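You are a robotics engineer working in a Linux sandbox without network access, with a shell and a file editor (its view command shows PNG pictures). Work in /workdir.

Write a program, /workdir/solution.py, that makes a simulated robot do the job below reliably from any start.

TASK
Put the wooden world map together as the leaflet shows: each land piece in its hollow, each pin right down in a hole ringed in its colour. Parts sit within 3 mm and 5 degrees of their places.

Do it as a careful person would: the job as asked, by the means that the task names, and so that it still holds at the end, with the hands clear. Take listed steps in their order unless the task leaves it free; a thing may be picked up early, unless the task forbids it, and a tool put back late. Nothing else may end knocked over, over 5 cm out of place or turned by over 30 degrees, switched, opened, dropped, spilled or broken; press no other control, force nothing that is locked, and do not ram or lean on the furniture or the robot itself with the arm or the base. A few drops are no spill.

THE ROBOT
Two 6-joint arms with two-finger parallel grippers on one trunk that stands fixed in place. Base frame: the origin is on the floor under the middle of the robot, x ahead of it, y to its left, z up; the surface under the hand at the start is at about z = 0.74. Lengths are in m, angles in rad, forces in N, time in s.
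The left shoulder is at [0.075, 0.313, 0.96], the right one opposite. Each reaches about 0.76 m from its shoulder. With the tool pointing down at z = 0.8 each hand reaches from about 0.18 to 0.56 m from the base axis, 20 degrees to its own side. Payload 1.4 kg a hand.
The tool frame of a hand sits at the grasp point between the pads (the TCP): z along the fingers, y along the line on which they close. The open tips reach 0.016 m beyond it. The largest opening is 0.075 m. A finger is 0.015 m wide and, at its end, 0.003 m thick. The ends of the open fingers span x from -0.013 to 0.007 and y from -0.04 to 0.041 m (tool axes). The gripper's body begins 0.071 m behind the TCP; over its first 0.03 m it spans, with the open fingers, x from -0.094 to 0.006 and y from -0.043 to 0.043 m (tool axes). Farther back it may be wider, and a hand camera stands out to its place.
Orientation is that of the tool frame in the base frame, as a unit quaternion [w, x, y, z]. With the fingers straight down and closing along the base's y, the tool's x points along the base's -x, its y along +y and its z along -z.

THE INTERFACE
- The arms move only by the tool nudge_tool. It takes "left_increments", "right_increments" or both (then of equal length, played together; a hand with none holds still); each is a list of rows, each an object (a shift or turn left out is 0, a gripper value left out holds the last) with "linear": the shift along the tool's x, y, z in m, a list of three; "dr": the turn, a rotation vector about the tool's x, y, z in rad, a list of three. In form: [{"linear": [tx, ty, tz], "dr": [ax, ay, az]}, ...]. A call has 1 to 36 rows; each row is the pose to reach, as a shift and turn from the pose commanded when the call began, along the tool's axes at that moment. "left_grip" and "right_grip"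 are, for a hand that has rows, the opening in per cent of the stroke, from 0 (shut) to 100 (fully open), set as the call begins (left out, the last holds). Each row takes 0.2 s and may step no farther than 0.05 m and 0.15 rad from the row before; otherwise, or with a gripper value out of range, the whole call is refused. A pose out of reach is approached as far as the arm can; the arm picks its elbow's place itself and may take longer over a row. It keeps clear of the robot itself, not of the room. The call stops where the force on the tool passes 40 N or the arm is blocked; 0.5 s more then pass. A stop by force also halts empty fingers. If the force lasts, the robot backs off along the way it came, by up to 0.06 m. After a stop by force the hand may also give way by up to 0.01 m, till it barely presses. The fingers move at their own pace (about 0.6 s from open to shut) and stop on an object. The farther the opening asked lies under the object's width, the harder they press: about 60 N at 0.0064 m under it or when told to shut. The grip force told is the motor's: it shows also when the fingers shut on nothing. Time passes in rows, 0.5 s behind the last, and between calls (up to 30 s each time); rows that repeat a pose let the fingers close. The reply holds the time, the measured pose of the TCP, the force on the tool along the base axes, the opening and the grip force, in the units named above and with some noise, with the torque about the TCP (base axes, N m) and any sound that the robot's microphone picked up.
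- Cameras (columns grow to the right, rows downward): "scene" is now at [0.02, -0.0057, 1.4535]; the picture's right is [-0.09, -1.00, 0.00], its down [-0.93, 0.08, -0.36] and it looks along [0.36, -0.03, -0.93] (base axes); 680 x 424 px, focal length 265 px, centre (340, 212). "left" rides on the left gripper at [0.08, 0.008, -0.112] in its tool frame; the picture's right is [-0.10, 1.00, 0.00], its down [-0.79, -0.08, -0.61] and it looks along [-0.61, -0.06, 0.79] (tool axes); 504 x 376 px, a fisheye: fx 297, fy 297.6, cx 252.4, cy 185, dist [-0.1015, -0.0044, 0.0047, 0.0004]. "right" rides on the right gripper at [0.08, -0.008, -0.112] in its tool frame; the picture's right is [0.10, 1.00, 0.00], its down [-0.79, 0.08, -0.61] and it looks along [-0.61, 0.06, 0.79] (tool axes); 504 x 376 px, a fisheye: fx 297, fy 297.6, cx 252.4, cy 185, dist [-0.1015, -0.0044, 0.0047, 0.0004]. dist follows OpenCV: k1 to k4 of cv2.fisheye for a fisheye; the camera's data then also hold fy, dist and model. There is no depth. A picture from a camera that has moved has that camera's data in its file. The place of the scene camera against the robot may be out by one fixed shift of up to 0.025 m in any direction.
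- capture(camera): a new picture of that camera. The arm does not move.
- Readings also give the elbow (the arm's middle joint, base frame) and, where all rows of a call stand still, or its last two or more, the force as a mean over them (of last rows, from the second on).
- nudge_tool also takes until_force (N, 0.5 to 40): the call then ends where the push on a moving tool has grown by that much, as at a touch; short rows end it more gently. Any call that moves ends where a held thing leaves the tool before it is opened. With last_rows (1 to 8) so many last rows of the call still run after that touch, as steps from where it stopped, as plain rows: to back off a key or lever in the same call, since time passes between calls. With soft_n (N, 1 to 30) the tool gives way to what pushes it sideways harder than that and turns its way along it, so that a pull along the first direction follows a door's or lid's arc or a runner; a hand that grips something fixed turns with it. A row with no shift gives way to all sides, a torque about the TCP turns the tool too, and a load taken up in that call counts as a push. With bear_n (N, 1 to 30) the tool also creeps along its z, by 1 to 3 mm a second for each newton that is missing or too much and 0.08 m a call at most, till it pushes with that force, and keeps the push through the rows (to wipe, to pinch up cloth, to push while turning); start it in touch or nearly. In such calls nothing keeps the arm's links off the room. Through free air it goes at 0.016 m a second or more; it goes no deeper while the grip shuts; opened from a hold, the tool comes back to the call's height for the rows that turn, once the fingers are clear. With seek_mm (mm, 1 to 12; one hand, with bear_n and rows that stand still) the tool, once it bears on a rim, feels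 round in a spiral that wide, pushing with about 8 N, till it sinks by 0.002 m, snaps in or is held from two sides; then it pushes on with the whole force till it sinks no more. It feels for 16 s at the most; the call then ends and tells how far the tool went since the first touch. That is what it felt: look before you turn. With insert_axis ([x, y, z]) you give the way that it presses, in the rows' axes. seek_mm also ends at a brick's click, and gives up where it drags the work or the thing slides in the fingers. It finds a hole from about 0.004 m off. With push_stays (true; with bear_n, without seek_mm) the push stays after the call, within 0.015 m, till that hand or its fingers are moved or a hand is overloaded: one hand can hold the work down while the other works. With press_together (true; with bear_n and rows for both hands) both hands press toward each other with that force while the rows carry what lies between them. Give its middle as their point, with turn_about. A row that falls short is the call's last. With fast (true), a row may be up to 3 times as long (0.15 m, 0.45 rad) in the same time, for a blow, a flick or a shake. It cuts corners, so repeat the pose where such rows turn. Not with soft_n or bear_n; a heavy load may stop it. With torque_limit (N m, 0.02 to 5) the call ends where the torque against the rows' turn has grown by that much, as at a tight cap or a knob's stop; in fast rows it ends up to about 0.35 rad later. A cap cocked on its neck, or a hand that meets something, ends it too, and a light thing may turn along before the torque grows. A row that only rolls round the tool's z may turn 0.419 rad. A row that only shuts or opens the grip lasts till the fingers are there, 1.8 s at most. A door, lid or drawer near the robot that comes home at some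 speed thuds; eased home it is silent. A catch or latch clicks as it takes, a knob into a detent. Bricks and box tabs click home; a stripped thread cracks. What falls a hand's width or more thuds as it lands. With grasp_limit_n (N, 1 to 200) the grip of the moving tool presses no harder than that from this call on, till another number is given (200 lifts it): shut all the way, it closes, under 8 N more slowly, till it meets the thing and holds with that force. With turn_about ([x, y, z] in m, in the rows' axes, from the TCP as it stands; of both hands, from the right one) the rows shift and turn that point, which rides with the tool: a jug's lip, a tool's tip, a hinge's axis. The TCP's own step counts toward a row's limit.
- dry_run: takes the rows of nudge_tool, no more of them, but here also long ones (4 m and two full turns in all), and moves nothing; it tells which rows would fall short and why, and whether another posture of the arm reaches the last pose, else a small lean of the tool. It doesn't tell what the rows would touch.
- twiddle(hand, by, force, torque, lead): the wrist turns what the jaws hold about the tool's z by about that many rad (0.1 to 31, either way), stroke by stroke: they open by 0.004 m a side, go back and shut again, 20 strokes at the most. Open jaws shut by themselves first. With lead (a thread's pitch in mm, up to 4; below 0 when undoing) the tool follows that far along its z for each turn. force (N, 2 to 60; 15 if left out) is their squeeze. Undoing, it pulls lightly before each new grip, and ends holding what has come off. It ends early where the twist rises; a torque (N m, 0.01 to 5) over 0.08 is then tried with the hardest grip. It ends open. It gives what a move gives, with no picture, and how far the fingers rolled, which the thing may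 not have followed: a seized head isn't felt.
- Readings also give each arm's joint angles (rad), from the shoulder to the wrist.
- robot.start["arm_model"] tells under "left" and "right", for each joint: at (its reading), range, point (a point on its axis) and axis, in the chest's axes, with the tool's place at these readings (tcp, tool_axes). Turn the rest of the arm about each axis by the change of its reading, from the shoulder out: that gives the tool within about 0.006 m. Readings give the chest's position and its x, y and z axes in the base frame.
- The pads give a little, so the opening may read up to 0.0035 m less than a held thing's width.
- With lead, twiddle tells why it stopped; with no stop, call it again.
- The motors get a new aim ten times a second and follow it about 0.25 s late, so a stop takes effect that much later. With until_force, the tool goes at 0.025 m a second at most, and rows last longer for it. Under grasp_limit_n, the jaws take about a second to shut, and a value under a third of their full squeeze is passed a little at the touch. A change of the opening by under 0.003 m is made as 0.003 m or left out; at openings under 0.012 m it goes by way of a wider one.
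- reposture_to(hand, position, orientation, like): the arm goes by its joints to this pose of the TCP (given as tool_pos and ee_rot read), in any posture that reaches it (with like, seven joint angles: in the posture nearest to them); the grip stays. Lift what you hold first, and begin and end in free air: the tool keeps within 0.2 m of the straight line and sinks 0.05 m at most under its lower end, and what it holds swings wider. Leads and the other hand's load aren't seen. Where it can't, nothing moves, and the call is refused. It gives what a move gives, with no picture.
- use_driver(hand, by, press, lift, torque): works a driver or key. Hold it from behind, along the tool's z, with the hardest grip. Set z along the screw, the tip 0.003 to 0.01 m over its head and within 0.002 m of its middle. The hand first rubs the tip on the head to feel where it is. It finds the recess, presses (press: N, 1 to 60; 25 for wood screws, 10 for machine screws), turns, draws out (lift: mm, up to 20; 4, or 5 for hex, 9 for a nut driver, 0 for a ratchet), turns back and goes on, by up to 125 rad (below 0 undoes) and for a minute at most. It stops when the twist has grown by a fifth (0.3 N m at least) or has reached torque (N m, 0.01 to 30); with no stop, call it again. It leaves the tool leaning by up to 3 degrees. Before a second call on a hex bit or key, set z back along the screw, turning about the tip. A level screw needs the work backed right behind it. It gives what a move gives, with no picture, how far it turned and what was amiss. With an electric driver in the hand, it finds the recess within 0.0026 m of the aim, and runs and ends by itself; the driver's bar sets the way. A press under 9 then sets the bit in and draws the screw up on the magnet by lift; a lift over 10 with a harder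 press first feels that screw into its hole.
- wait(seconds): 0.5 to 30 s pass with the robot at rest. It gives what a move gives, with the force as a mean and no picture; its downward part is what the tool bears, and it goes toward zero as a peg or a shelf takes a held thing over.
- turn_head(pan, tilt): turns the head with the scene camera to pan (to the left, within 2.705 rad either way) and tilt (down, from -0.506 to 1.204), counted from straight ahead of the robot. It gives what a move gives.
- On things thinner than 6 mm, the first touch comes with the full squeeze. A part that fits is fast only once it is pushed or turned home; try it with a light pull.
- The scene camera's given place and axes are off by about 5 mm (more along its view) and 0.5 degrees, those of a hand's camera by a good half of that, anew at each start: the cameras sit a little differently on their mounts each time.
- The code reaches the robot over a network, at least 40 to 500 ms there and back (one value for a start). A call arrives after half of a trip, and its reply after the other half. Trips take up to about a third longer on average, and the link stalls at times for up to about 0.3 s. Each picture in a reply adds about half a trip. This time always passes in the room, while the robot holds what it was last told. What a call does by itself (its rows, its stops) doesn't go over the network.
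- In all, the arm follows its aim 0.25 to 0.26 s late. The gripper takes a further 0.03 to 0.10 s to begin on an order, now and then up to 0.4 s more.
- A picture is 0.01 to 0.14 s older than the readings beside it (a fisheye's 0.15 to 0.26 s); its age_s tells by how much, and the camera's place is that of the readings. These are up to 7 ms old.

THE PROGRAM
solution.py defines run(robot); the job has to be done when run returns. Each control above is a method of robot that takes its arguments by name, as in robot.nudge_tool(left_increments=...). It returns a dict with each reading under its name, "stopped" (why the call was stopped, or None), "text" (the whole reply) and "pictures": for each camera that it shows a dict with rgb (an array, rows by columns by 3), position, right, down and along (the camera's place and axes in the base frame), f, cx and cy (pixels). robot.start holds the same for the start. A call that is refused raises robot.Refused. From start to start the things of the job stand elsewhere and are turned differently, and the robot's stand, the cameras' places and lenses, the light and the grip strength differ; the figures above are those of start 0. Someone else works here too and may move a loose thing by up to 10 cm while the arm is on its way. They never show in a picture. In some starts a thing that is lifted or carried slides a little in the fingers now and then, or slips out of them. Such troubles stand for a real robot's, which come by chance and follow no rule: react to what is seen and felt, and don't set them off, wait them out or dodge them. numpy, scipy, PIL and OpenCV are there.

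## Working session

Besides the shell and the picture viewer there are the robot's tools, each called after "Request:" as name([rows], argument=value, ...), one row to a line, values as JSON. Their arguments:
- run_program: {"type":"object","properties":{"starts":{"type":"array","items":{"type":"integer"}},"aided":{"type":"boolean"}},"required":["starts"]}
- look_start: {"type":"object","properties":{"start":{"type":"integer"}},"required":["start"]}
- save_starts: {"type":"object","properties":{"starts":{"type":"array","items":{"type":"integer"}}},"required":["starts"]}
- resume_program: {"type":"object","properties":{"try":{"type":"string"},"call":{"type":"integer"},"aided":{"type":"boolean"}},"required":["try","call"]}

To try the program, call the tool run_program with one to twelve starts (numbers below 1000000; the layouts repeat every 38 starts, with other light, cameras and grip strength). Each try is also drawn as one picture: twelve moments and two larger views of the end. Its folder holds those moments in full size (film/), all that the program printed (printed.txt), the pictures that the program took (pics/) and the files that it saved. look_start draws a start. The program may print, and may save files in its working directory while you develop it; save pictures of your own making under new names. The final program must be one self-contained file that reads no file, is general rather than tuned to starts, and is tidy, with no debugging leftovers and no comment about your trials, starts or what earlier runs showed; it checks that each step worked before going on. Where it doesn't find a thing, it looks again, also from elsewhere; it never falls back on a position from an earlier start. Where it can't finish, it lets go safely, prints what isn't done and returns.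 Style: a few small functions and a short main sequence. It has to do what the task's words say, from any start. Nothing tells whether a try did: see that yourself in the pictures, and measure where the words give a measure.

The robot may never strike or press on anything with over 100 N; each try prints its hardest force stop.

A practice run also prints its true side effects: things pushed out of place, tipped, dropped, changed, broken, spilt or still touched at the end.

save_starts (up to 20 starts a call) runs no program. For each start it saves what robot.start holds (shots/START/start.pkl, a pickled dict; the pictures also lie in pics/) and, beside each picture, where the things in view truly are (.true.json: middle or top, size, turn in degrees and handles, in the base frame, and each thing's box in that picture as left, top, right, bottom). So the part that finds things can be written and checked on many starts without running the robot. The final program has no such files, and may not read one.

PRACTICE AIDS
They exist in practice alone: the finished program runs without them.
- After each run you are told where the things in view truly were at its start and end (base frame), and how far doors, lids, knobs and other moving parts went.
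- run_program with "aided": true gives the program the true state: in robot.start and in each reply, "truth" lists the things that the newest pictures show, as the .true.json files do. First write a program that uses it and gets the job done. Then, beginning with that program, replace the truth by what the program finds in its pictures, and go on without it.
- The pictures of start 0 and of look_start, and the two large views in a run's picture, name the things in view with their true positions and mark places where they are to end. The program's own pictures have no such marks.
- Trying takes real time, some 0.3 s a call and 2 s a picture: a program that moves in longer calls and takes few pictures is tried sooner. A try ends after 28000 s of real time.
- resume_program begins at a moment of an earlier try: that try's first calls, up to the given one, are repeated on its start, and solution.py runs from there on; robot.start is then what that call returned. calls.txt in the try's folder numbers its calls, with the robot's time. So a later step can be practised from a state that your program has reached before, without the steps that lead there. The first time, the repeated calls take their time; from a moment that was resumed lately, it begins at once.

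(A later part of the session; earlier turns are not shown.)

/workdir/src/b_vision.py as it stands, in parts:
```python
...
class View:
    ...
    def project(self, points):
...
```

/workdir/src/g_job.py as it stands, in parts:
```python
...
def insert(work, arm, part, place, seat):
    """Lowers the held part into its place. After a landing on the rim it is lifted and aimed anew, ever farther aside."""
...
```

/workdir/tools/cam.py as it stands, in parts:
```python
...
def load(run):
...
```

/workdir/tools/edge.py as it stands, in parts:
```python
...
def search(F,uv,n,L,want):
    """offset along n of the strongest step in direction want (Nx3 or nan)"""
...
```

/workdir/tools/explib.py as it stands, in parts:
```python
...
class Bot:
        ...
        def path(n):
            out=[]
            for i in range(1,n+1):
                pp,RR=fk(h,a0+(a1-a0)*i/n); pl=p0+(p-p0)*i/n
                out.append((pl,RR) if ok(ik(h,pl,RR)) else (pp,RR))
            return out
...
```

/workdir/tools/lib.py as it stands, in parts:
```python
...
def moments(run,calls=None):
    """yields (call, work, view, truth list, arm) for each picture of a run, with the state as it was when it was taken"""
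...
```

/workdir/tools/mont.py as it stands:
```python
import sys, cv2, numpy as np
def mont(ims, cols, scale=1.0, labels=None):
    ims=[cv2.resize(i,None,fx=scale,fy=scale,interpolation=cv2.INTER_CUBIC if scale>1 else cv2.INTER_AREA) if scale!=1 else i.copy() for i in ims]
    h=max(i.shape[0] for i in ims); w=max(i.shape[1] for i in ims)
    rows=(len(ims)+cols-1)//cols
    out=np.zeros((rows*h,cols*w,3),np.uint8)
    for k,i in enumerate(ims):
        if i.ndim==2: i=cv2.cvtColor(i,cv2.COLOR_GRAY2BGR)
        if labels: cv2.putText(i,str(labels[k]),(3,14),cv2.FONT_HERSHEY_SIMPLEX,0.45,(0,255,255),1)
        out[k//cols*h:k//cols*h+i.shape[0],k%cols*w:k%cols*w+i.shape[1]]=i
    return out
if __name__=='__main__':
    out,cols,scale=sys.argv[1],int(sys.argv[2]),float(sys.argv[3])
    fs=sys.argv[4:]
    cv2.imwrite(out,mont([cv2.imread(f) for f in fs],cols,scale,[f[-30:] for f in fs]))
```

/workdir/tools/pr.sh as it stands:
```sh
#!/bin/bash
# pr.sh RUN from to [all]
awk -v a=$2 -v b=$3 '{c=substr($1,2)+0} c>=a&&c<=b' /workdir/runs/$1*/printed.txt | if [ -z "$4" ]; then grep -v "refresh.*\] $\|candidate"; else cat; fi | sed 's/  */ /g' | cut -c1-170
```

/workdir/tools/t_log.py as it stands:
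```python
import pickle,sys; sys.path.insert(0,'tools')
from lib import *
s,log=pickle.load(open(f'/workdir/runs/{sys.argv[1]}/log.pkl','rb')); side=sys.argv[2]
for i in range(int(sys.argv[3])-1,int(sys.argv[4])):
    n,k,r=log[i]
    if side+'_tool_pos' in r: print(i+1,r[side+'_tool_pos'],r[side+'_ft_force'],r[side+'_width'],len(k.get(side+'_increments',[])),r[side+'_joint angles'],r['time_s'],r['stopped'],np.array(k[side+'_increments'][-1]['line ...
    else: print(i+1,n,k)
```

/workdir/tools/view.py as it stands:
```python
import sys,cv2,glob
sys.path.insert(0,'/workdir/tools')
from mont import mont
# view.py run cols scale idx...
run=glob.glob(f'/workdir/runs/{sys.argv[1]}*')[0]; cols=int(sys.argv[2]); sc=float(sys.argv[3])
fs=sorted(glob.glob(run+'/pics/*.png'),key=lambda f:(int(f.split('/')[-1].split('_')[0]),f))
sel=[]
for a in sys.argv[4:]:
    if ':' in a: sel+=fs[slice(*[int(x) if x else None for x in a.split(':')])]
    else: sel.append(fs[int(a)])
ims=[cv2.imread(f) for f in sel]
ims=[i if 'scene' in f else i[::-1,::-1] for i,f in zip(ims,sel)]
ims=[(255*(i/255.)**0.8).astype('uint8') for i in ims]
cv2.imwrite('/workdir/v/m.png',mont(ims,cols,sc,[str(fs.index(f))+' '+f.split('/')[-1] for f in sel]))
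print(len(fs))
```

Request:
run_program(starts=[246], aided=true)

```text
start 246: the program ran to its end; ended at 33 s after 10 calls; force stops 0; side effects: none; picture: runs/028_start246/film.png
truly, at the start (base frame, m): map board middle [0.323, -0.134, 0.749], turned 84.0 degrees; north america piece middle [0.235, 0.252, 0.756], turned -84.0 degrees; south america piece middle [0.364, 0.336, 0.747], turned -24.0 degrees; greenland piece middle [0.336, 0.155, 0.747], turned -59.0 degrees; africa piece middle [0.346, -0.429, 0.756], turned -95.0 degrees; europe piece middle [0.397, -0.536, 0.747], turned -99.0 degrees; asia piece middle [0.172, -0.521, 0.756], turned -93.0 degrees; australia piece middle [0.542, -0.438, 0.747], turned -15.0 degrees; blue map pin middle [0.48, 0.26, 0.761], turned -94.0 degrees; green map pin middle [0.478, 0.224, 0.761], turned -94.0 degrees; red map pin middle [0.475, 0.188, 0.761], turned -94.0 degrees; yellow map pin middle [0.473, 0.152, 0.761], turned -94.0 degrees; blue map pin middle [0.516, 0.258, 0.761], turned -94.0 degrees; green map pin middle [0.514, 0.222, 0.761], turned -94.0 degrees; red map pin middle [0.511, 0.186, 0.761], turned -94.0 degrees; yellow map pin middle [0.508, 0.15, 0.761], turned -94.0 degrees
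truly, at the end (base frame, m): map board middle [0.323, -0.134, 0.749], turned 84.0 degrees; north america piece middle [0.235, 0.252, 0.756], turned -84.0 degrees; south america piece middle [0.364, 0.336, 0.747], turned -24.0 degrees; greenland piece middle [0.336, 0.155, 0.747], turned -59.0 degrees; africa piece middle [0.346, -0.429, 0.756], turned -95.0 degrees; europe piece middle [0.397, -0.536, 0.747], turned -99.0 degrees; asia piece middle [0.172, -0.521, 0.756], turned -93.0 degrees; australia piece middle [0.542, -0.438, 0.747], turned -15.0 degrees; blue map pin middle [0.48, 0.26, 0.761], turned -94.0 degrees; green map pin middle [0.478, 0.224, 0.761], turned -94.0 degrees; red map pin middle [0.475, 0.188, 0.761], turned -94.0 degrees; yellow map pin middle [0.473, 0.152, 0.761], turned -94.0 degrees; blue map pin middle [0.516, 0.258, 0.761], turned -94.0 degrees; green map pin middle [0.514, 0.222, 0.761], turned -94.0 degrees; yellow map pin middle [0.508, 0.15, 0.761], turned -94.0 degrees; map leaflet middle [0.64, -0.087, 0.873], turned -91.0 degrees
                                                                                                                                                                                                                                                                                                                                                                                                                                                                                                                                                                                                                                                                                                                                                                                                                                                                                                                                                                                                                                                                                                                                                                                                                                                                                                                                                          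                                                                                                                                                                                                                                                                                                                                                                                                                                                                                                                                                                                                                                                                                                                                                                                                                                                                                                                                                                                                                                                                                                                                                                                                
real 20 s, cpu 1 s, setbacks 0 undone []
```

```bash
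cd /workdir && head -c 4000 runs/028_start246/printed.txt | sed 's/  */ /g'
```

```text
DRY every row is in reach
[ 2.72 10.85 -12.61 8.51 -4.45 -1.43] []
DRY every row is in reach
[ 1.05 -4.67 -1.58 2.45 -1.46 2.82] []
DRY every row is in reach
[ 1.04 6.76 -6.21 4.84 -0.4 2.33] []
 
real 20 s, cpu 1 s, setbacks 0 undone []
```

```bash
cd /workdir && python tools/view.py 027_start246 3 0.9 89 90 91 93 100 145
```

```text
154
```

View /workdir/v/m.png

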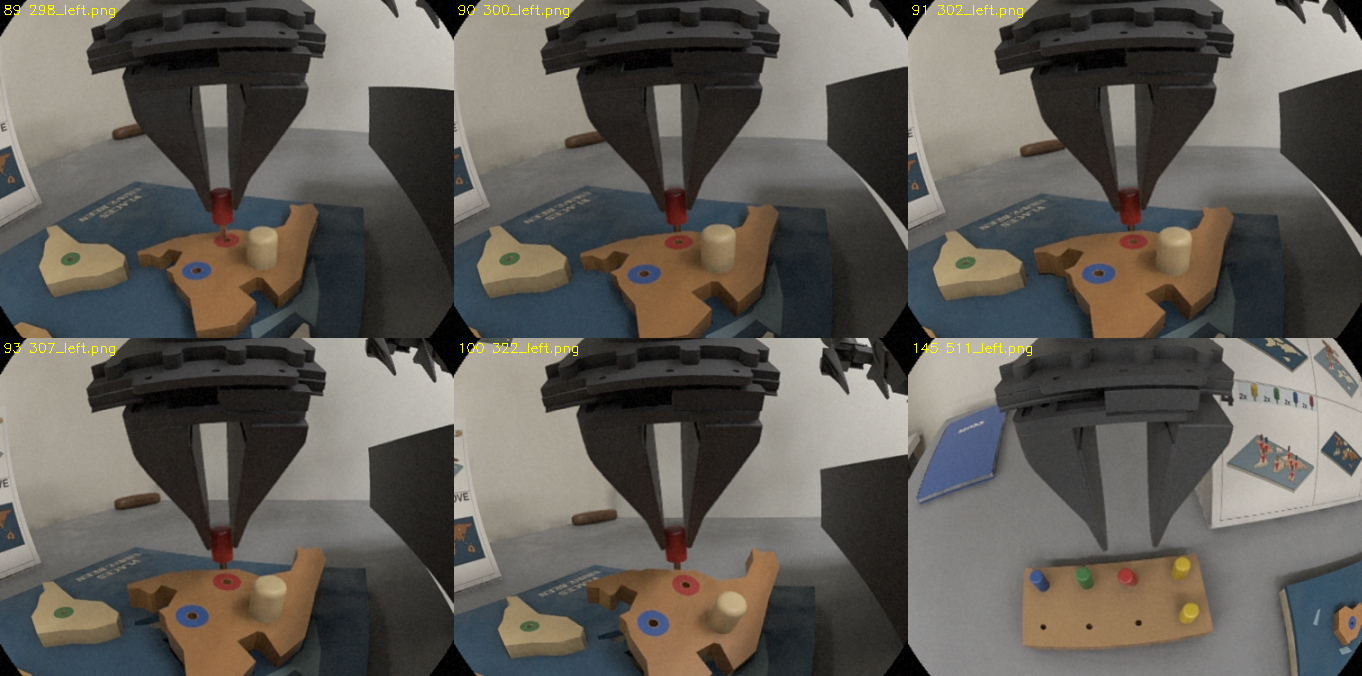

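```bash
cd /workdir && tools/pr.sh 027_start246 450 464 all | cut -c1-130 | tail -22; echo; tools/pr.sh 027_start293 677 722 all | cut -c1-130 | grep -v survey | tail -14; tools/pr.sh 027_start293 765 830 all | cut -c1-130 | grep -v "survey\|candidate.*0.761" | head -32
```

```text
 [450 p143 t1051] PUSHED [ -5.25 101.79 38.36 -249.66 21.93 -0.59] [-1.2, 0.1, 27.1]
 [454 p144 t1059] refresh board 0.96 [ -0.37 -4.23 -0.67 -11.41 -3.45 -9.32] 
 [454 p144 t1059] refresh South America 1.00 [ 0.5 -0.43 -0.43 -0.79 0.27 -0.23] 
 [454 p144 t1059] refresh green pin 1.00 [-0. -0.01 -1.42 -1.04 -0.43 0.01] 
 [454 p144 t1059] CHECK green pin [ 0.03 -0.01 -1.42] app 1.1 top -1.0 ang 46 T[0.352, -0.214] [0.756, 0.786] t0
 [454 p144 t1059] refresh board 0.97 [-0.05 0.02 0.01 -0.42 -0.17 -0.33] 
 [454 p144 t1059] refresh South America 1.00 [ 0.13 -0.06 -0.06 0.24 -0.4 0.07] 
 [454 p144 t1059] refresh green pin 1.00 [-0.62 -0.01 0.68 0.04 -0.73 0.01] 
 [454 p144 t1059] BRING red pin hole in Europe cpu 32
 [454 p144 t1059] plan red pin left to hole in Europe [ 0.25 -0.1 ] cost 0.05 hold 0 lean 0.02 leeway 0.0
 [458 p145 t1074] refresh pin holder 1.00 [-0.92 -1.66 -1.07 8.24 -5.46 8.21] 
 [458 p145 t1074] refresh red pin 0.13 [-0.07 -0.14 -0.07 0.21 -0.15 0. ] UNSEEN
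 [458 p145 t1074] SETBACK the red pin is no longer where it was
 [462 p146 t1082] refresh pin holder 1.00 [-0.98 -0.28 2.31 -6.99 1.34 4.33] 
 [462 p146 t1082] refresh red pin 0.57 [-2.43 0.36 -1.84 -1.46 -9.06 0.06] 
 [462 p146 t1082] CHECK red pin [ 0.48 2.31 -1.81] app 2.8 top -1.3 ang 48 T[0.502, 0.208] [0.748, 0.782] t20
 [462 p146 t1082] refresh pin holder 1.00 [ 0. -0.02 0.04 0.31 0.39 0.16] 
 [462 p146 t1082] refresh red pin 0.79 [-0.95 -0.63 0.91 1.54 3.47 0.02] 
 [462 p146 t1082] plan red pin left to hole in Europe [ 0.25 -0.1 ] cost 0.46 hold 1 lean 0.15 leeway 0.0
 [464 p147 t1085] refresh pin holder 1.00 [-0.15 0.04 -2.05 4. 2.61 -2.33] 
 [464 p147 t1085] refresh red pin 0.17 [ 1.17 0.28 0.34 -0.27 1.83 0. ] UNSEEN
 [464 p147 t1085] SETBACK the red pin is no longer where it was

 [716 p231 t1622] candidate red pin level 0.740 score 0.67 share 0.64 gap -3.0 [405.15 388.26 742.87]
 [716 p231 t1622] candidate red pin level 0.740 score 0.66 share 0.70 gap -3.3 [407.78 403.84 742.59]
 [716 p231 t1622] candidate red pin level 0.740 score 0.66 share 0.67 gap -3.4 [416.04 387.87 742.45]
 [716 p231 t1622] streaks [0.73 0.11]
 [718 p232 t1628] candidate red pin level 0.740 score 0.79 share 0.86 gap -2.3 [408.06 391.28 743.56]
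 [718 p232 t1628] candidate red pin level 0.740 score 0.79 share 0.86 gap -2.5 [420.17 377.85 743.39]
 [718 p232 t1628] candidate red pin level 0.740 score 0.67 share 0.79 gap -2.2 [412.75 393.96 743.7 ]
 [718 p232 t1628] candidate red pin level 0.740 score 0.67 share 0.83 gap -2.4 [407.82 390.93 743.48]
 [718 p232 t1628] candidate red pin level 0.740 score 0.66 share 0.79 gap -1.9 [417.65 376.74 743.95]
 [718 p232 t1628] candidate red pin level 0.740 score 0.65 share 0.83 gap -2.5 [420.41 378.01 743.39]
 [718 p232 t1628] streaks [3.37 0.02]
 [718 p232 t1628] plan red pin left to spot on the table [0.39 0.3 ] cost 6.10 hold 21 lean 0.00 leeway 0.0
 [721 p233 t1637] refresh red pin 0.22 [-0. 3.34 -3.1 48.82 0.03 0. ] UNSEEN
 [721 p233 t1637] SETBACK the red pin is no longer where it was
 [767 p247 t1738] candidate red pin level 0.740 score 0.81 share 0.71 gap -3.9 [241.71 237.78 741.97]
 [767 p247 t1738] candidate red pin level 0.740 score 0.81 share 0.75 gap -4.0 [259.29 233.61 741.85]
 [767 p247 t1738] candidate red pin level 0.740 score 0.73 share 0.70 gap -3.0 [256.55 229.84 742.88]
 [767 p247 t1738] candidate red pin level 0.740 score 0.72 share 0.68 gap -3.4 [241.2 235.74 742.48]
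 [767 p247 t1738] candidate red pin level 0.740 score 0.71 share 0.66 gap -3.2 [259.12 235.07 742.69]
 [767 p247 t1738] candidate red pin level 0.740 score 0.71 share 0.69 gap -3.0 [244.82 243.5 742.9 ]
 [767 p247 t1738] streaks [1.19 1.05]
 [769 p248 t1743] candidate red pin level 0.740 score 0.78 share 0.71 gap -2.9 [239.32 240.07 742.93]
 [769 p248 t1743] candidate red pin level 0.740 score 0.78 share 0.74 gap -3.6 [255.51 248.46 742.3 ]
 [769 p248 t1743] candidate red pin level 0.740 score 0.73 share 0.64 gap -3.2 [255.99 247.22 742.66]
 [769 p248 t1743] candidate red pin level 0.740 score 0.71 share 0.68 gap -1.9 [245.23 233.94 743.92]
 [769 p248 t1743] candidate red pin level 0.740 score 0.69 share 0.64 gap -3.5 [239.1 241.25 742.38]
 [769 p248 t1743] candidate red pin level 0.740 score 0.64 share 0.66 gap -1.8 [253.33 249.98 744.06]
 [769 p248 t1743] streaks [0.44 0.36]
 [771 p249 t1749] candidate red pin level 0.740 score 0.77 share 0.83 gap -2.0 [248.5 223.87 743.89]
 [771 p249 t1749] candidate red pin level 0.740 score 0.77 share 0.84 gap -1.7 [242.54 240.96 744.19]
 [771 p249 t1749] candidate red pin level 0.740 score 0.70 share 0.82 gap -1.8 [242.17 240.8 744.09]
 [771 p249 t1749] candidate red pin level 0.740 score 0.66 share 0.74 gap -2.1 [247.26 223.53 743.8 ]
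 [771 p249 t1749] candidate red pin level 0.740 score 0.66 share 0.79 gap -1.6 [248.79 224.15 744.3 ]
 [771 p249 t1749] candidate red pin level 0.740 score 0.61 share 0.70 gap -1.7 [247.94 241.64 744.2 ]
 [771 p249 t1749] streaks [5.67 1.48]
 [771 p249 t1749] plan red pin right to hole in pin holder [0.45 0.15] cost 4.70 hold 17 lean 0.79 leeway 0.0
 [776 p250 t1771] refresh red pin 0.26 [ -0. -1.94 0.24 -225.96 -0.01 0. ] UNSEEN
 [776 p250 t1771] SETBACK the red pin is no longer where it was
 [782 p251 t1792] candidate red pin level 0.740 score 0.71 share 0.56 gap -5.5 [236.06 238.77 740.39]
 [782 p251 t1792] candidate red pin level 0.740 score 0.70 share 0.62 gap -4.9 [253.11 233.62 741. ]
 [782 p251 t1792] candidate red pin level 0.740 score 0.67 share 0.61 gap -6.1 [254.18 236.15 739.77]
 [782 p251 t1792] candidate red pin level 0.740 score 0.65 share 0.64 gap -4.8 [240.5 246.33 741.02]
 [782 p251 t1792] candidate red pin level 0.740 score 0.63 share 0.68 gap -5.2 [252.35 232.6 740.69]
 [782 p251 t1792] candidate red pin level 0.740 score 0.62 share 0.51 gap -7.0 [238.47 231.37 738.81]
 [782 p251 t1792] streaks [0.11 8.56]
 [782 p251 t1792] plan red pin right to hole in pin holder [0.45 0.15] cost 5.55 hold 18 lean 0.70 leeway 0.0
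```

```bash
cd /workdir && python tools/view.py 027_start293 4 0.7 217 219 220 230 232 233 249 250 && tools/pr.sh 027_start293 676 980 all | grep -v "refresh\|candidate\|CHECK\|pins \[" | cut -c1-100 | awk '{k=$4; if(k==p && (k=="streaks"||k=="survey")) next; p=k; print}' | head -50
```

```text
328
 [676 p216 t1521] RESYNC [23.98 0.29 73.78 -2.73 87.08 0.82]
 [685 p217 t1543] streaks [0.19 1.01]
 [693 p220 t1562] survey [('board', [0.356, -0.155]), ('leafl', [0.608, -0.097]), ('pin h', [0.46, 0
 [695 p221 t1569] streaks [0.94 0.85]
 [712 p229 t1611] survey [('board', [0.356, -0.155]), ('leafl', [0.608, -0.097]), ('pin h', [0.46, 0
 [714 p230 t1618] streaks [1.02 1.36]
 [718 p232 t1628] plan red pin left to spot on the table [0.39 0.3 ] cost 6.10 hold 21 lean 0.00 lee
 [721 p233 t1637] SETBACK the red pin is no longer where it was
 [725 p234 t1647] streaks [1.3 0.09]
 [733 p237 t1666] survey [('board', [0.356, -0.155]), ('leafl', [0.608, -0.097]), ('pin h', [0.46, 0
 [735 p238 t1673] streaks [1.1 0.58]
 [745 p243 t1698] plan red pin left to spot on the table [0.24 0.25] cost 6.93 hold 13 lean 0.26 lee
 [749 p244 t1707] felt 12.4
 [753 p245 t1713] at [-2.15 0.42 0.04 -1.86 -6.21 0.49] [-2.2 -1.8 0.9]
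 [756 p245 t1716] at [-0.36 -0.04 -0.16 3.08 0.42 -0.72] [-2. -1.2 -0.6]
 [757 p245 t1718] width 12.0 10.8
 [767 p247 t1738] streaks [1.19 1.05]
 [771 p249 t1749] plan red pin right to hole in pin holder [0.45 0.15] cost 4.70 hold 17 lean 0.79 l
 [776 p250 t1771] SETBACK the red pin is no longer where it was
 [782 p251 t1792] streaks [0.11 8.56]
 [782 p251 t1792] plan red pin right to hole in pin holder [0.45 0.15] cost 5.55 hold 18 lean 0.70 l
 [786 p252 t1811] SETBACK the red pin is no longer where it was
 [792 p253 t1832] streaks [0.55 0.46]
 [796 p255 t1840] plan red pin left to hole in pin holder [0.47 0.26] cost 6.04 hold 9 lean 0.70 lee
 [798 p256 t1845] SETBACK the red pin is no longer where it was
 [804 p258 t1857] streaks [0. 1.06]
 [806 p259 t1863] plan red pin right to hole in North America [ 0.38 -0.01] cost 6.78 hold 17 lean 0
 [811 p260 t1884] SETBACK the red pin is no longer where it was
 [817 p261 t1905] streaks [15.36 0.52]
 [817 p261 t1905] plan red pin left to hole in pin holder [0.47 0.26] cost 7.25 hold 9 lean 0.70 lee
 [819 p262 t1910] SETBACK the red pin is no longer where it was
 [849 p275 t1982] BRING North America hollow cpu 74
 [858 p279 t2006] survey [('board', [0.357, -0.16]), ('leafl', [0.611, -0.106]), ('pin h', [0.467, 0
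 [860 p280 t2013] plan North America left to hollow [ 0.38 -0.02] cost 0.26 hold 72 lean 0.01 leeway
 [864 p281 t2020] at [-1.53 -0.54 0.67 -0.22 -6.34 1.73] [ 0.3 0.4 -0.2]
 [867 p282 t2022] at [-1.07 -0.22 0.45 0.08 -6.29 0.72] [-0.5 0.9 0.8]
 [868 p282 t2024] width 14.0 13.6
 [874 p285 t2034] INSERT North America [ 2.28 -1.47 8.51] [12.47 -9.31 -6.05] [ 0.5 0.1 -0.3] T[0.39
 [876 p286 t2038] INSERT North America [-0.16 -1.21 1.03] [ 9.23 -5.16 2.57] [ 0.1 -1. 1.6] T[0.389,
 [883 p287 t2061] BRING red pin hole in North America cpu 77
 [886 p288 t2070] survey [('board', [0.355, -0.158]), ('leafl', [0.611, -0.103]), ('pin h', [0.464, 
```

View /workdir/v/m.png

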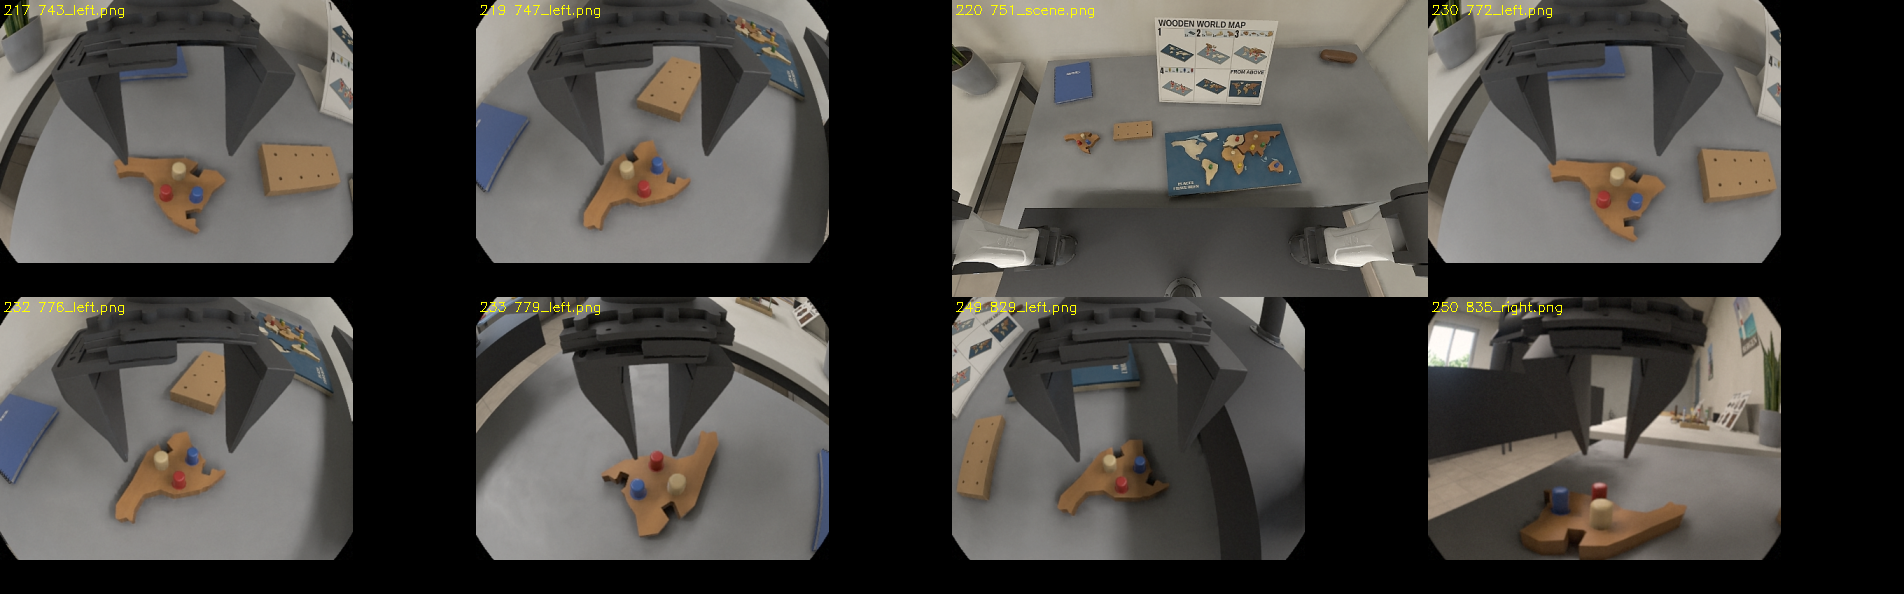

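```bash
cd /workdir && cat > tools/t_land.py <<'EOF'
import sys,re,glob
import numpy as np
rows=[]; uns=0; n=0
for d in sorted(sum([glob.glob('/workdir/runs/'+a+'*') for a in sys.argv[1:]],[])):
    cur=None; prev=''
    for l in open(d+'/printed.txt'):
        m=re.search(r'plan (\w+ pin) (\w+) to hole in (\w+).*hold (\d+) lean ([\d.]+)',l)
        if m: cur=[d[-3:],m[3][:3],int(m[4]),float(m[5]),[]]; rows.append(cur)
        elif ' plan ' in l: cur=None
        if 'INSERT' in l:
            n+=1
            if 'UNSEEN' in prev and 'pin ' not in prev.replace('pin holder',''): uns+=1; print('unseen',d[-3:],prev[:50]) if d[-3:] not in('246','293') else 0
            if cur: cur[4].append(np.array(re.search(r'pin \[(.*?)\]',l)[1].split(),float))
        prev=l
print(n,uns)
by={}
for r in rows:
    if len(r[4])<2: continue
    k=(r[1]=='pin',r[2]); by.setdefault(k,[]).append(r)
for k in sorted(by):
    print('holder' if k[0] else 'ring','hold',k[1],len(by[k]),'| in:',' '.join('%.1f/%.0f'%(np.hypot(*r[4][1][:2]),r[4][1][2]) for r in by[k][:7]),'| miss:',' '.join('%.1f/%.0f'%(np.hypot(*o[:2]),o[2]) for r in by[k] for o in r[4][1:6] if (o[2]>10.2 or np.hypot(*o[:2])>4) and o[2]<14))
EOF
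python tools/t_land.py 023 024 025 027; tools/pr.sh 027_start246 309 345 | grep -v "refresh" | cut -c1-140 | tail -14
```

```text
685 28
ring hold 0 42 | in: 0.4/7 0.5/9 0.4/7 0.0/7 0.2/8 0.2/8 1.5/11 | miss: 1.5/11 1.7/12 1.4/12 2.3/10 2.5/11 1.2/11 1.4/12 1.8/11 1.2/11 2.0/11 2.4/11 2.6/11 1.7/11 1.5/11 1.5/11
ring hold 1 3 | in: 0.3/6 0.2/7 0.8/7 | miss: 
ring hold 2 14 | in: 0.3/7 0.1/7 3.0/12 3.2/12 0.2/6 3.8/11 0.7/5 | miss: 3.0/12 3.2/12 3.8/11 2.9/11
ring hold 3 12 | in: 0.8/10 8.6/12 9.2/12 7.2/12 0.4/7 0.2/8 0.2/9 | miss: 8.6/12 9.2/12 7.2/12 8.9/11 4.3/11
ring hold 4 18 | in: 8.9/12 0.3/9 0.7/8 0.5/9 1.2/-2 0.6/0 8.0/12 | miss: 8.9/12 8.0/12 12.4/7 11.5/11 11.8/12 12.9/12
ring hold 7 6 | in: 1.8/8 1.0/9 11.2/12 0.7/7 0.3/9 1.8/8 | miss: 11.2/12
ring hold 9 1 | in: 0.6/9 | miss: 
ring hold 17 1 | in: 6.7/14 | miss: 2.6/10
holder hold 0 4 | in: 0.8/-0 0.4/-0 0.3/0 0.7/-0 | miss: 
holder hold 9 6 | in: 16.6/12 14.8/12 0.8/-1 13.2/12 14.8/12 12.7/11 | miss: 16.6/12 14.8/12 13.2/12 14.8/12 12.7/11
holder hold 17 1 | in: 1.1/2 | miss: 
holder hold 18 1 | in: 1.2/1 | miss: 
 [309 p107 t706] streaks [ 1.8 10.69]
 [309 p107 t706] plan red pin left to spot on the table [0.37 0.27] cost 6.47 hold 21 lean 0.00 leeway 0.0
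 [314 p108 t718] felt 0.8
 [317 p109 t723] at [ 0.25 -0.49 -1.02 -4.11 -4.69 -2.66] [-1.3 -1.3 0.7]
 [319 p109 t726] at [-0.21 -0.69 0.61 0.23 -0.99 1.86] [-0.4 -0.2 0. ]
 [320 p109 t727] width 12.0 10.6
 [331 p111 t749] streaks [14.28 0.4 ]
 [331 p111 t749] plan red pin right to hole in North America [ 0.25 -0.27] cost 4.55 hold 17 lean 0.79 leeway 0.0
 [337 p112 t773] felt 3.2
 [340 p113 t778] at [-2.86 1.52 -2.45 -1.38 -1.69 -0.53] [-0.2 -0.3 0.1]
 [342 p113 t781] at [ 0.38 0.5 -0.36 -0.69 -2.04 1.24] [ 0.1 -1. 0.2]
 [343 p113 t782] width 12.0 10.8
```

```bash
cd /workdir && cat > tools/t_track.py <<'EOF'
import pickle,sys,glob
s,log=pickle.load(open(glob.glob(f'/workdir/runs/{sys.argv[1]}*')[0]+'/log.pkl','rb')); prev=None
for i in range(int(sys.argv[2]),min(int(sys.argv[3]),len(log))):
    n,k,r=log[i]
    T=[(t['name'][:10],t['centre'],t['yaw'],t['tilt']) for t in (r.get('truth') or []) if any(t['name'].startswith(a) for a in sys.argv[4:])] if n=='capture' else []
    if T and T!=prev: print(i+1,*T); prev=T
EOF
python tools/t_track.py 027_start246 240 470 "pin holder"; python tools/t_track.py 027_start246 286 470 "red"| cut -c1-130
```

```text
418 ('pin holder', [0.487, 0.22, 0.749], -92.0, 0)
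296 ('red map pi', [0.405, 0.412, 0.746], -160.0, 90) ('red map pi', [0.505, 0.199, 0.761], -92.0, 0)
309 ('red map pi', [0.408, 0.411, 0.746], -161.0, 90) ('red map pi', [0.505, 0.199, 0.761], -92.0, 0)
323 ('red map pi', [0.374, 0.271, 0.766], -43.0, 88) ('red map pi', [0.505, 0.199, 0.761], -92.0, 0)
331 ('red map pi', [0.375, 0.27, 0.746], -44.0, 90) ('red map pi', [0.505, 0.199, 0.761], -92.0, 0)
347 ('red map pi', [0.271, -0.266, 0.798], -90.0, 1) ('red map pi', [0.505, 0.199, 0.761], -92.0, 0)
349 ('red map pi', [0.272, -0.269, 0.784], -90.0, 2) ('red map pi', [0.505, 0.199, 0.761], -92.0, 0)
351 ('red map pi', [0.264, -0.265, 0.783], -91.0, 4) ('red map pi', [0.505, 0.199, 0.761], -92.0, 0)
353 ('red map pi', [0.269, -0.27, 0.783], -91.0, 4) ('red map pi', [0.505, 0.199, 0.761], -92.0, 0)
355 ('red map pi', [0.27, -0.27, 0.783], -91.0, 3) ('red map pi', [0.505, 0.199, 0.761], -92.0, 0)
357 ('red map pi', [0.272, -0.27, 0.779], -90.0, 3) ('red map pi', [0.505, 0.199, 0.761], -92.0, 0)
360 ('red map pi', [0.27, -0.268, 0.776], -91.0, 3) ('red map pi', [0.505, 0.199, 0.761], -92.0, 0)
374 ('red map pi', [0.27, -0.268, 0.776], -91.0, 0) ('red map pi', [0.505, 0.199, 0.761], -92.0, 0)
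393 ('red map pi', [0.27, -0.268, 0.776], -91.0, 0) ('red map pi', [0.505, 0.201, 0.761], -91.0, 0)
396 ('red map pi', [0.27, -0.268, 0.776], -91.0, 0)
402 ('red map pi', [0.27, -0.264, 0.776], -88.0, 0)
405 ('red map pi', [0.269, -0.264, 0.776], -88.0, 0)
420 ('red map pi', [0.269, -0.264, 0.776], -88.0, 0) ('red map pi', [0.504, 0.201, 0.761], -91.0, 0)
427 ('red map pi', [0.269, -0.264, 0.776], -88.0, 0) ('red map pi', [0.503, 0.208, 0.765], -80.0, 20)
430 ('red map pi', [0.269, -0.264, 0.776], -88.0, 0)
444 ('red map pi', [0.269, -0.264, 0.776], -88.0, 0) ('red map pi', [0.502, 0.208, 0.765], -79.0, 20)
```

```bash
cd /workdir && tools/pr.sh 027_start246 413 428 all | cut -c1-140; python tools/t_log.py 027_start246 left 418 428 | cut -c1-120; python tools/view.py 027_start246 3 0.9 133 134 135
```

```text
 [413 p134 t952] refresh board 0.93 [-0.95 -6.21 -0.46 -6.89 0.66 -1.85] 
 [413 p134 t952] refresh North America 1.00 [ 0.04 -0.11 0.29 -4.1 1.49 1.47] 
 [413 p134 t952] refresh blue pin 0.85 [-0. 0.72 -0.47 -3.04 -0.31 0.06] UNSEEN
 [413 p134 t952] refresh board 0.94 [-0.14 0.01 0.04 0.01 -0.07 0.15] 
 [413 p134 t952] refresh North America 1.00 [ 0.04 -0.03 0.11 0.07 0.88 0.23] 
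 [413 p134 t952] refresh blue pin 0.34 [ 0. 1.17 -0. -3.14 0.02 0.06] UNSEEN
 [418 p135 t972] refresh board 0.82 [-1.87 1.85 0.21 17.9 8.47 -1.46] 
 [418 p135 t972] refresh North America 0.99 [ 1.19 -0.27 -0.66 -2.8 -4.12 0.76] 
 [418 p135 t972] refresh blue pin 1.00 [ 0.34 0.37 -0.21 -1.69 2.3 -0.02] 
 [418 p135 t972] CHECK blue pin [-0.33 0.34 -0.21] app 0.5 top -0.2 ang 65 T[0.273, -0.232] [0.761, 0.791] t2
 [418 p135 t972] refresh board 0.90 [-0.04 -0.02 0.01 0.93 0.29 -0.22] 
 [418 p135 t972] refresh North America 0.98 [ 0.17 -0. -0.13 -0.64 -2.69 -2.41] 
 [418 p135 t972] refresh blue pin 1.00 [ 0.08 0.01 0.05 0.77 -0.59 -0.01] 
 [418 p135 t972] BRING green pin hole in South America cpu 31
 [418 p135 t972] plan green pin left to hole in South America [ 0.33 -0.22] cost 1.23 hold 4 lean 0.59 leeway 0.0
 [420 p136 t979] refresh pin holder 1.00 [-1.24 -1.3 0.81 -0.4 -5.02 13.36] 
 [420 p136 t979] refresh green pin 0.57 [-2.62 1.39 1.01 -2.06 -5.9 0.03] 
 [421 p136 t981] at [-0.66 2.32 -2.14 -4.69 -4.47 6.9 ] [-0.7 -0.7 -0.6]
 [422 p137 t981] refresh pin holder 1.00 [ 0.52 0.11 -0.19 -1.53 3.32 -1.78] 
 [422 p137 t981] refresh green pin 0.58 [-0.06 -0.41 -0.51 0.68 0.24 0.07] 
 [425 p137 t985] at [ 0.56 -0.07 0.18 5.19 1.47 3.58] [-0.8 0.2 -0.1]
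 [426 p137 t987] width 12.0 10.8
 [427 p138 t987] refresh pin holder 0.90 [ -2.63 1.69 0.19 2.76 1.92 -24.22] 
 [427 p138 t987] refresh green pin 0.50 [ 2.6 -0.99 -0.57 1.37 5.64 0. ] UNSEEN
418 capture {'camera': 'left'}
419 [0.4626, 0.241, 0.8398] [-1.3, -0.1, -0.4] 0.0248 24 [0.134, 0.298, 0.0, 2.173, 0.024, 1.513, -0.119] 978.8 None [ 2
420 capture {'camera': 'left'}
421 [0.4646, 0.2456, 0.8125] [-0.7, -0.7, -0.6] 0.0248 4 [0.124, 0.372, 0.0, 2.215, -0.101, 1.513, -0.124] 980.8 None [2
422 capture {'camera': 'left'}
423 [0.4647, 0.2451, 0.7898] [0.0, -0.6, 0.4] 0.0248 3 [0.124, 0.44, 0.0, 2.236, -0.192, 1.513, -0.124] 982.5 None [14.1
424 [0.4631, 0.2437, 0.7872] [-0.6, 0.5, -0.2] 0.0248 2 [0.127, 0.447, 0.0, 2.238, -0.192, 1.513, -0.12] 983.7 None [ 0.
425 [0.4638, 0.2427, 0.787] [-0.8, 0.2, -0.1] 0.0248 2 [0.127, 0.45, 0.0, 2.229, -0.183, 1.506, -0.119] 984.8 None [-0.8
426 [0.4645, 0.2424, 0.7875] [-0.2, 0.7, 0.3] 0.0108 4 [0.129, 0.45, 0.0, 2.229, -0.187, 1.511, -0.112] 986.6 None [-0. 
427 capture {'camera': 'left'}
428 [0.4626, 0.2442, 0.825] [-1.3, -0.1, -1.1] 0.0108 9 [0.126, 0.337, 0.0, 2.194, -0.033, 1.511, -0.122] 989.5 None [-2
154
```

View /workdir/v/m.png

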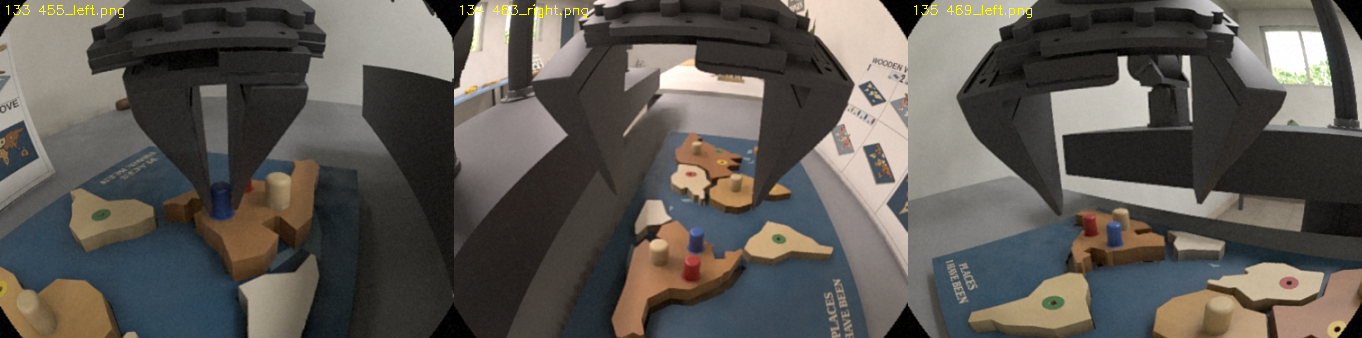

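```bash
cd /workdir && cat > /tmp/tri.py <<'EOF'
import sys; sys.path.insert(0,'/workdir/tools')
from lib import *
V={c:v for c,w,v,T,a in moments('027_start246',(418,))}
def px(x,y): return np.array([503-(x-908)/.9,375-y/.9])
for q in (px(1063,129),px(1066,174),px(1240,124),px(1240,197),px(1340,130),px(1340,205)):
  for x in (0.14,0.15):
    r=least_squares(lambda p:V[418].project(np.array([[x,*p]]))[0]-q,[-.3,.82]); print(x,r.x*1000,end=' ')
  print()
EOF
python /tmp/tri.py; python tools/view.py 027_start246 3 1.0 136 137 138
```

```text
0.14 [-433.81  869.08] 0.15 [-421.11  868.94] 
0.14 [-436.79  797.85] 0.15 [-423.96  800.47] 
0.14 [-167.12  862.7 ] 0.15 [-164.73  862.82] 
0.14 [-167.81  788.81] 0.15 [-165.4   791.79] 
0.14 [-55.53 860.45] 0.15 [-57.46 860.65] 
0.14 [-50.28 787.61] 0.15 [-52.42 790.63] 
154
```

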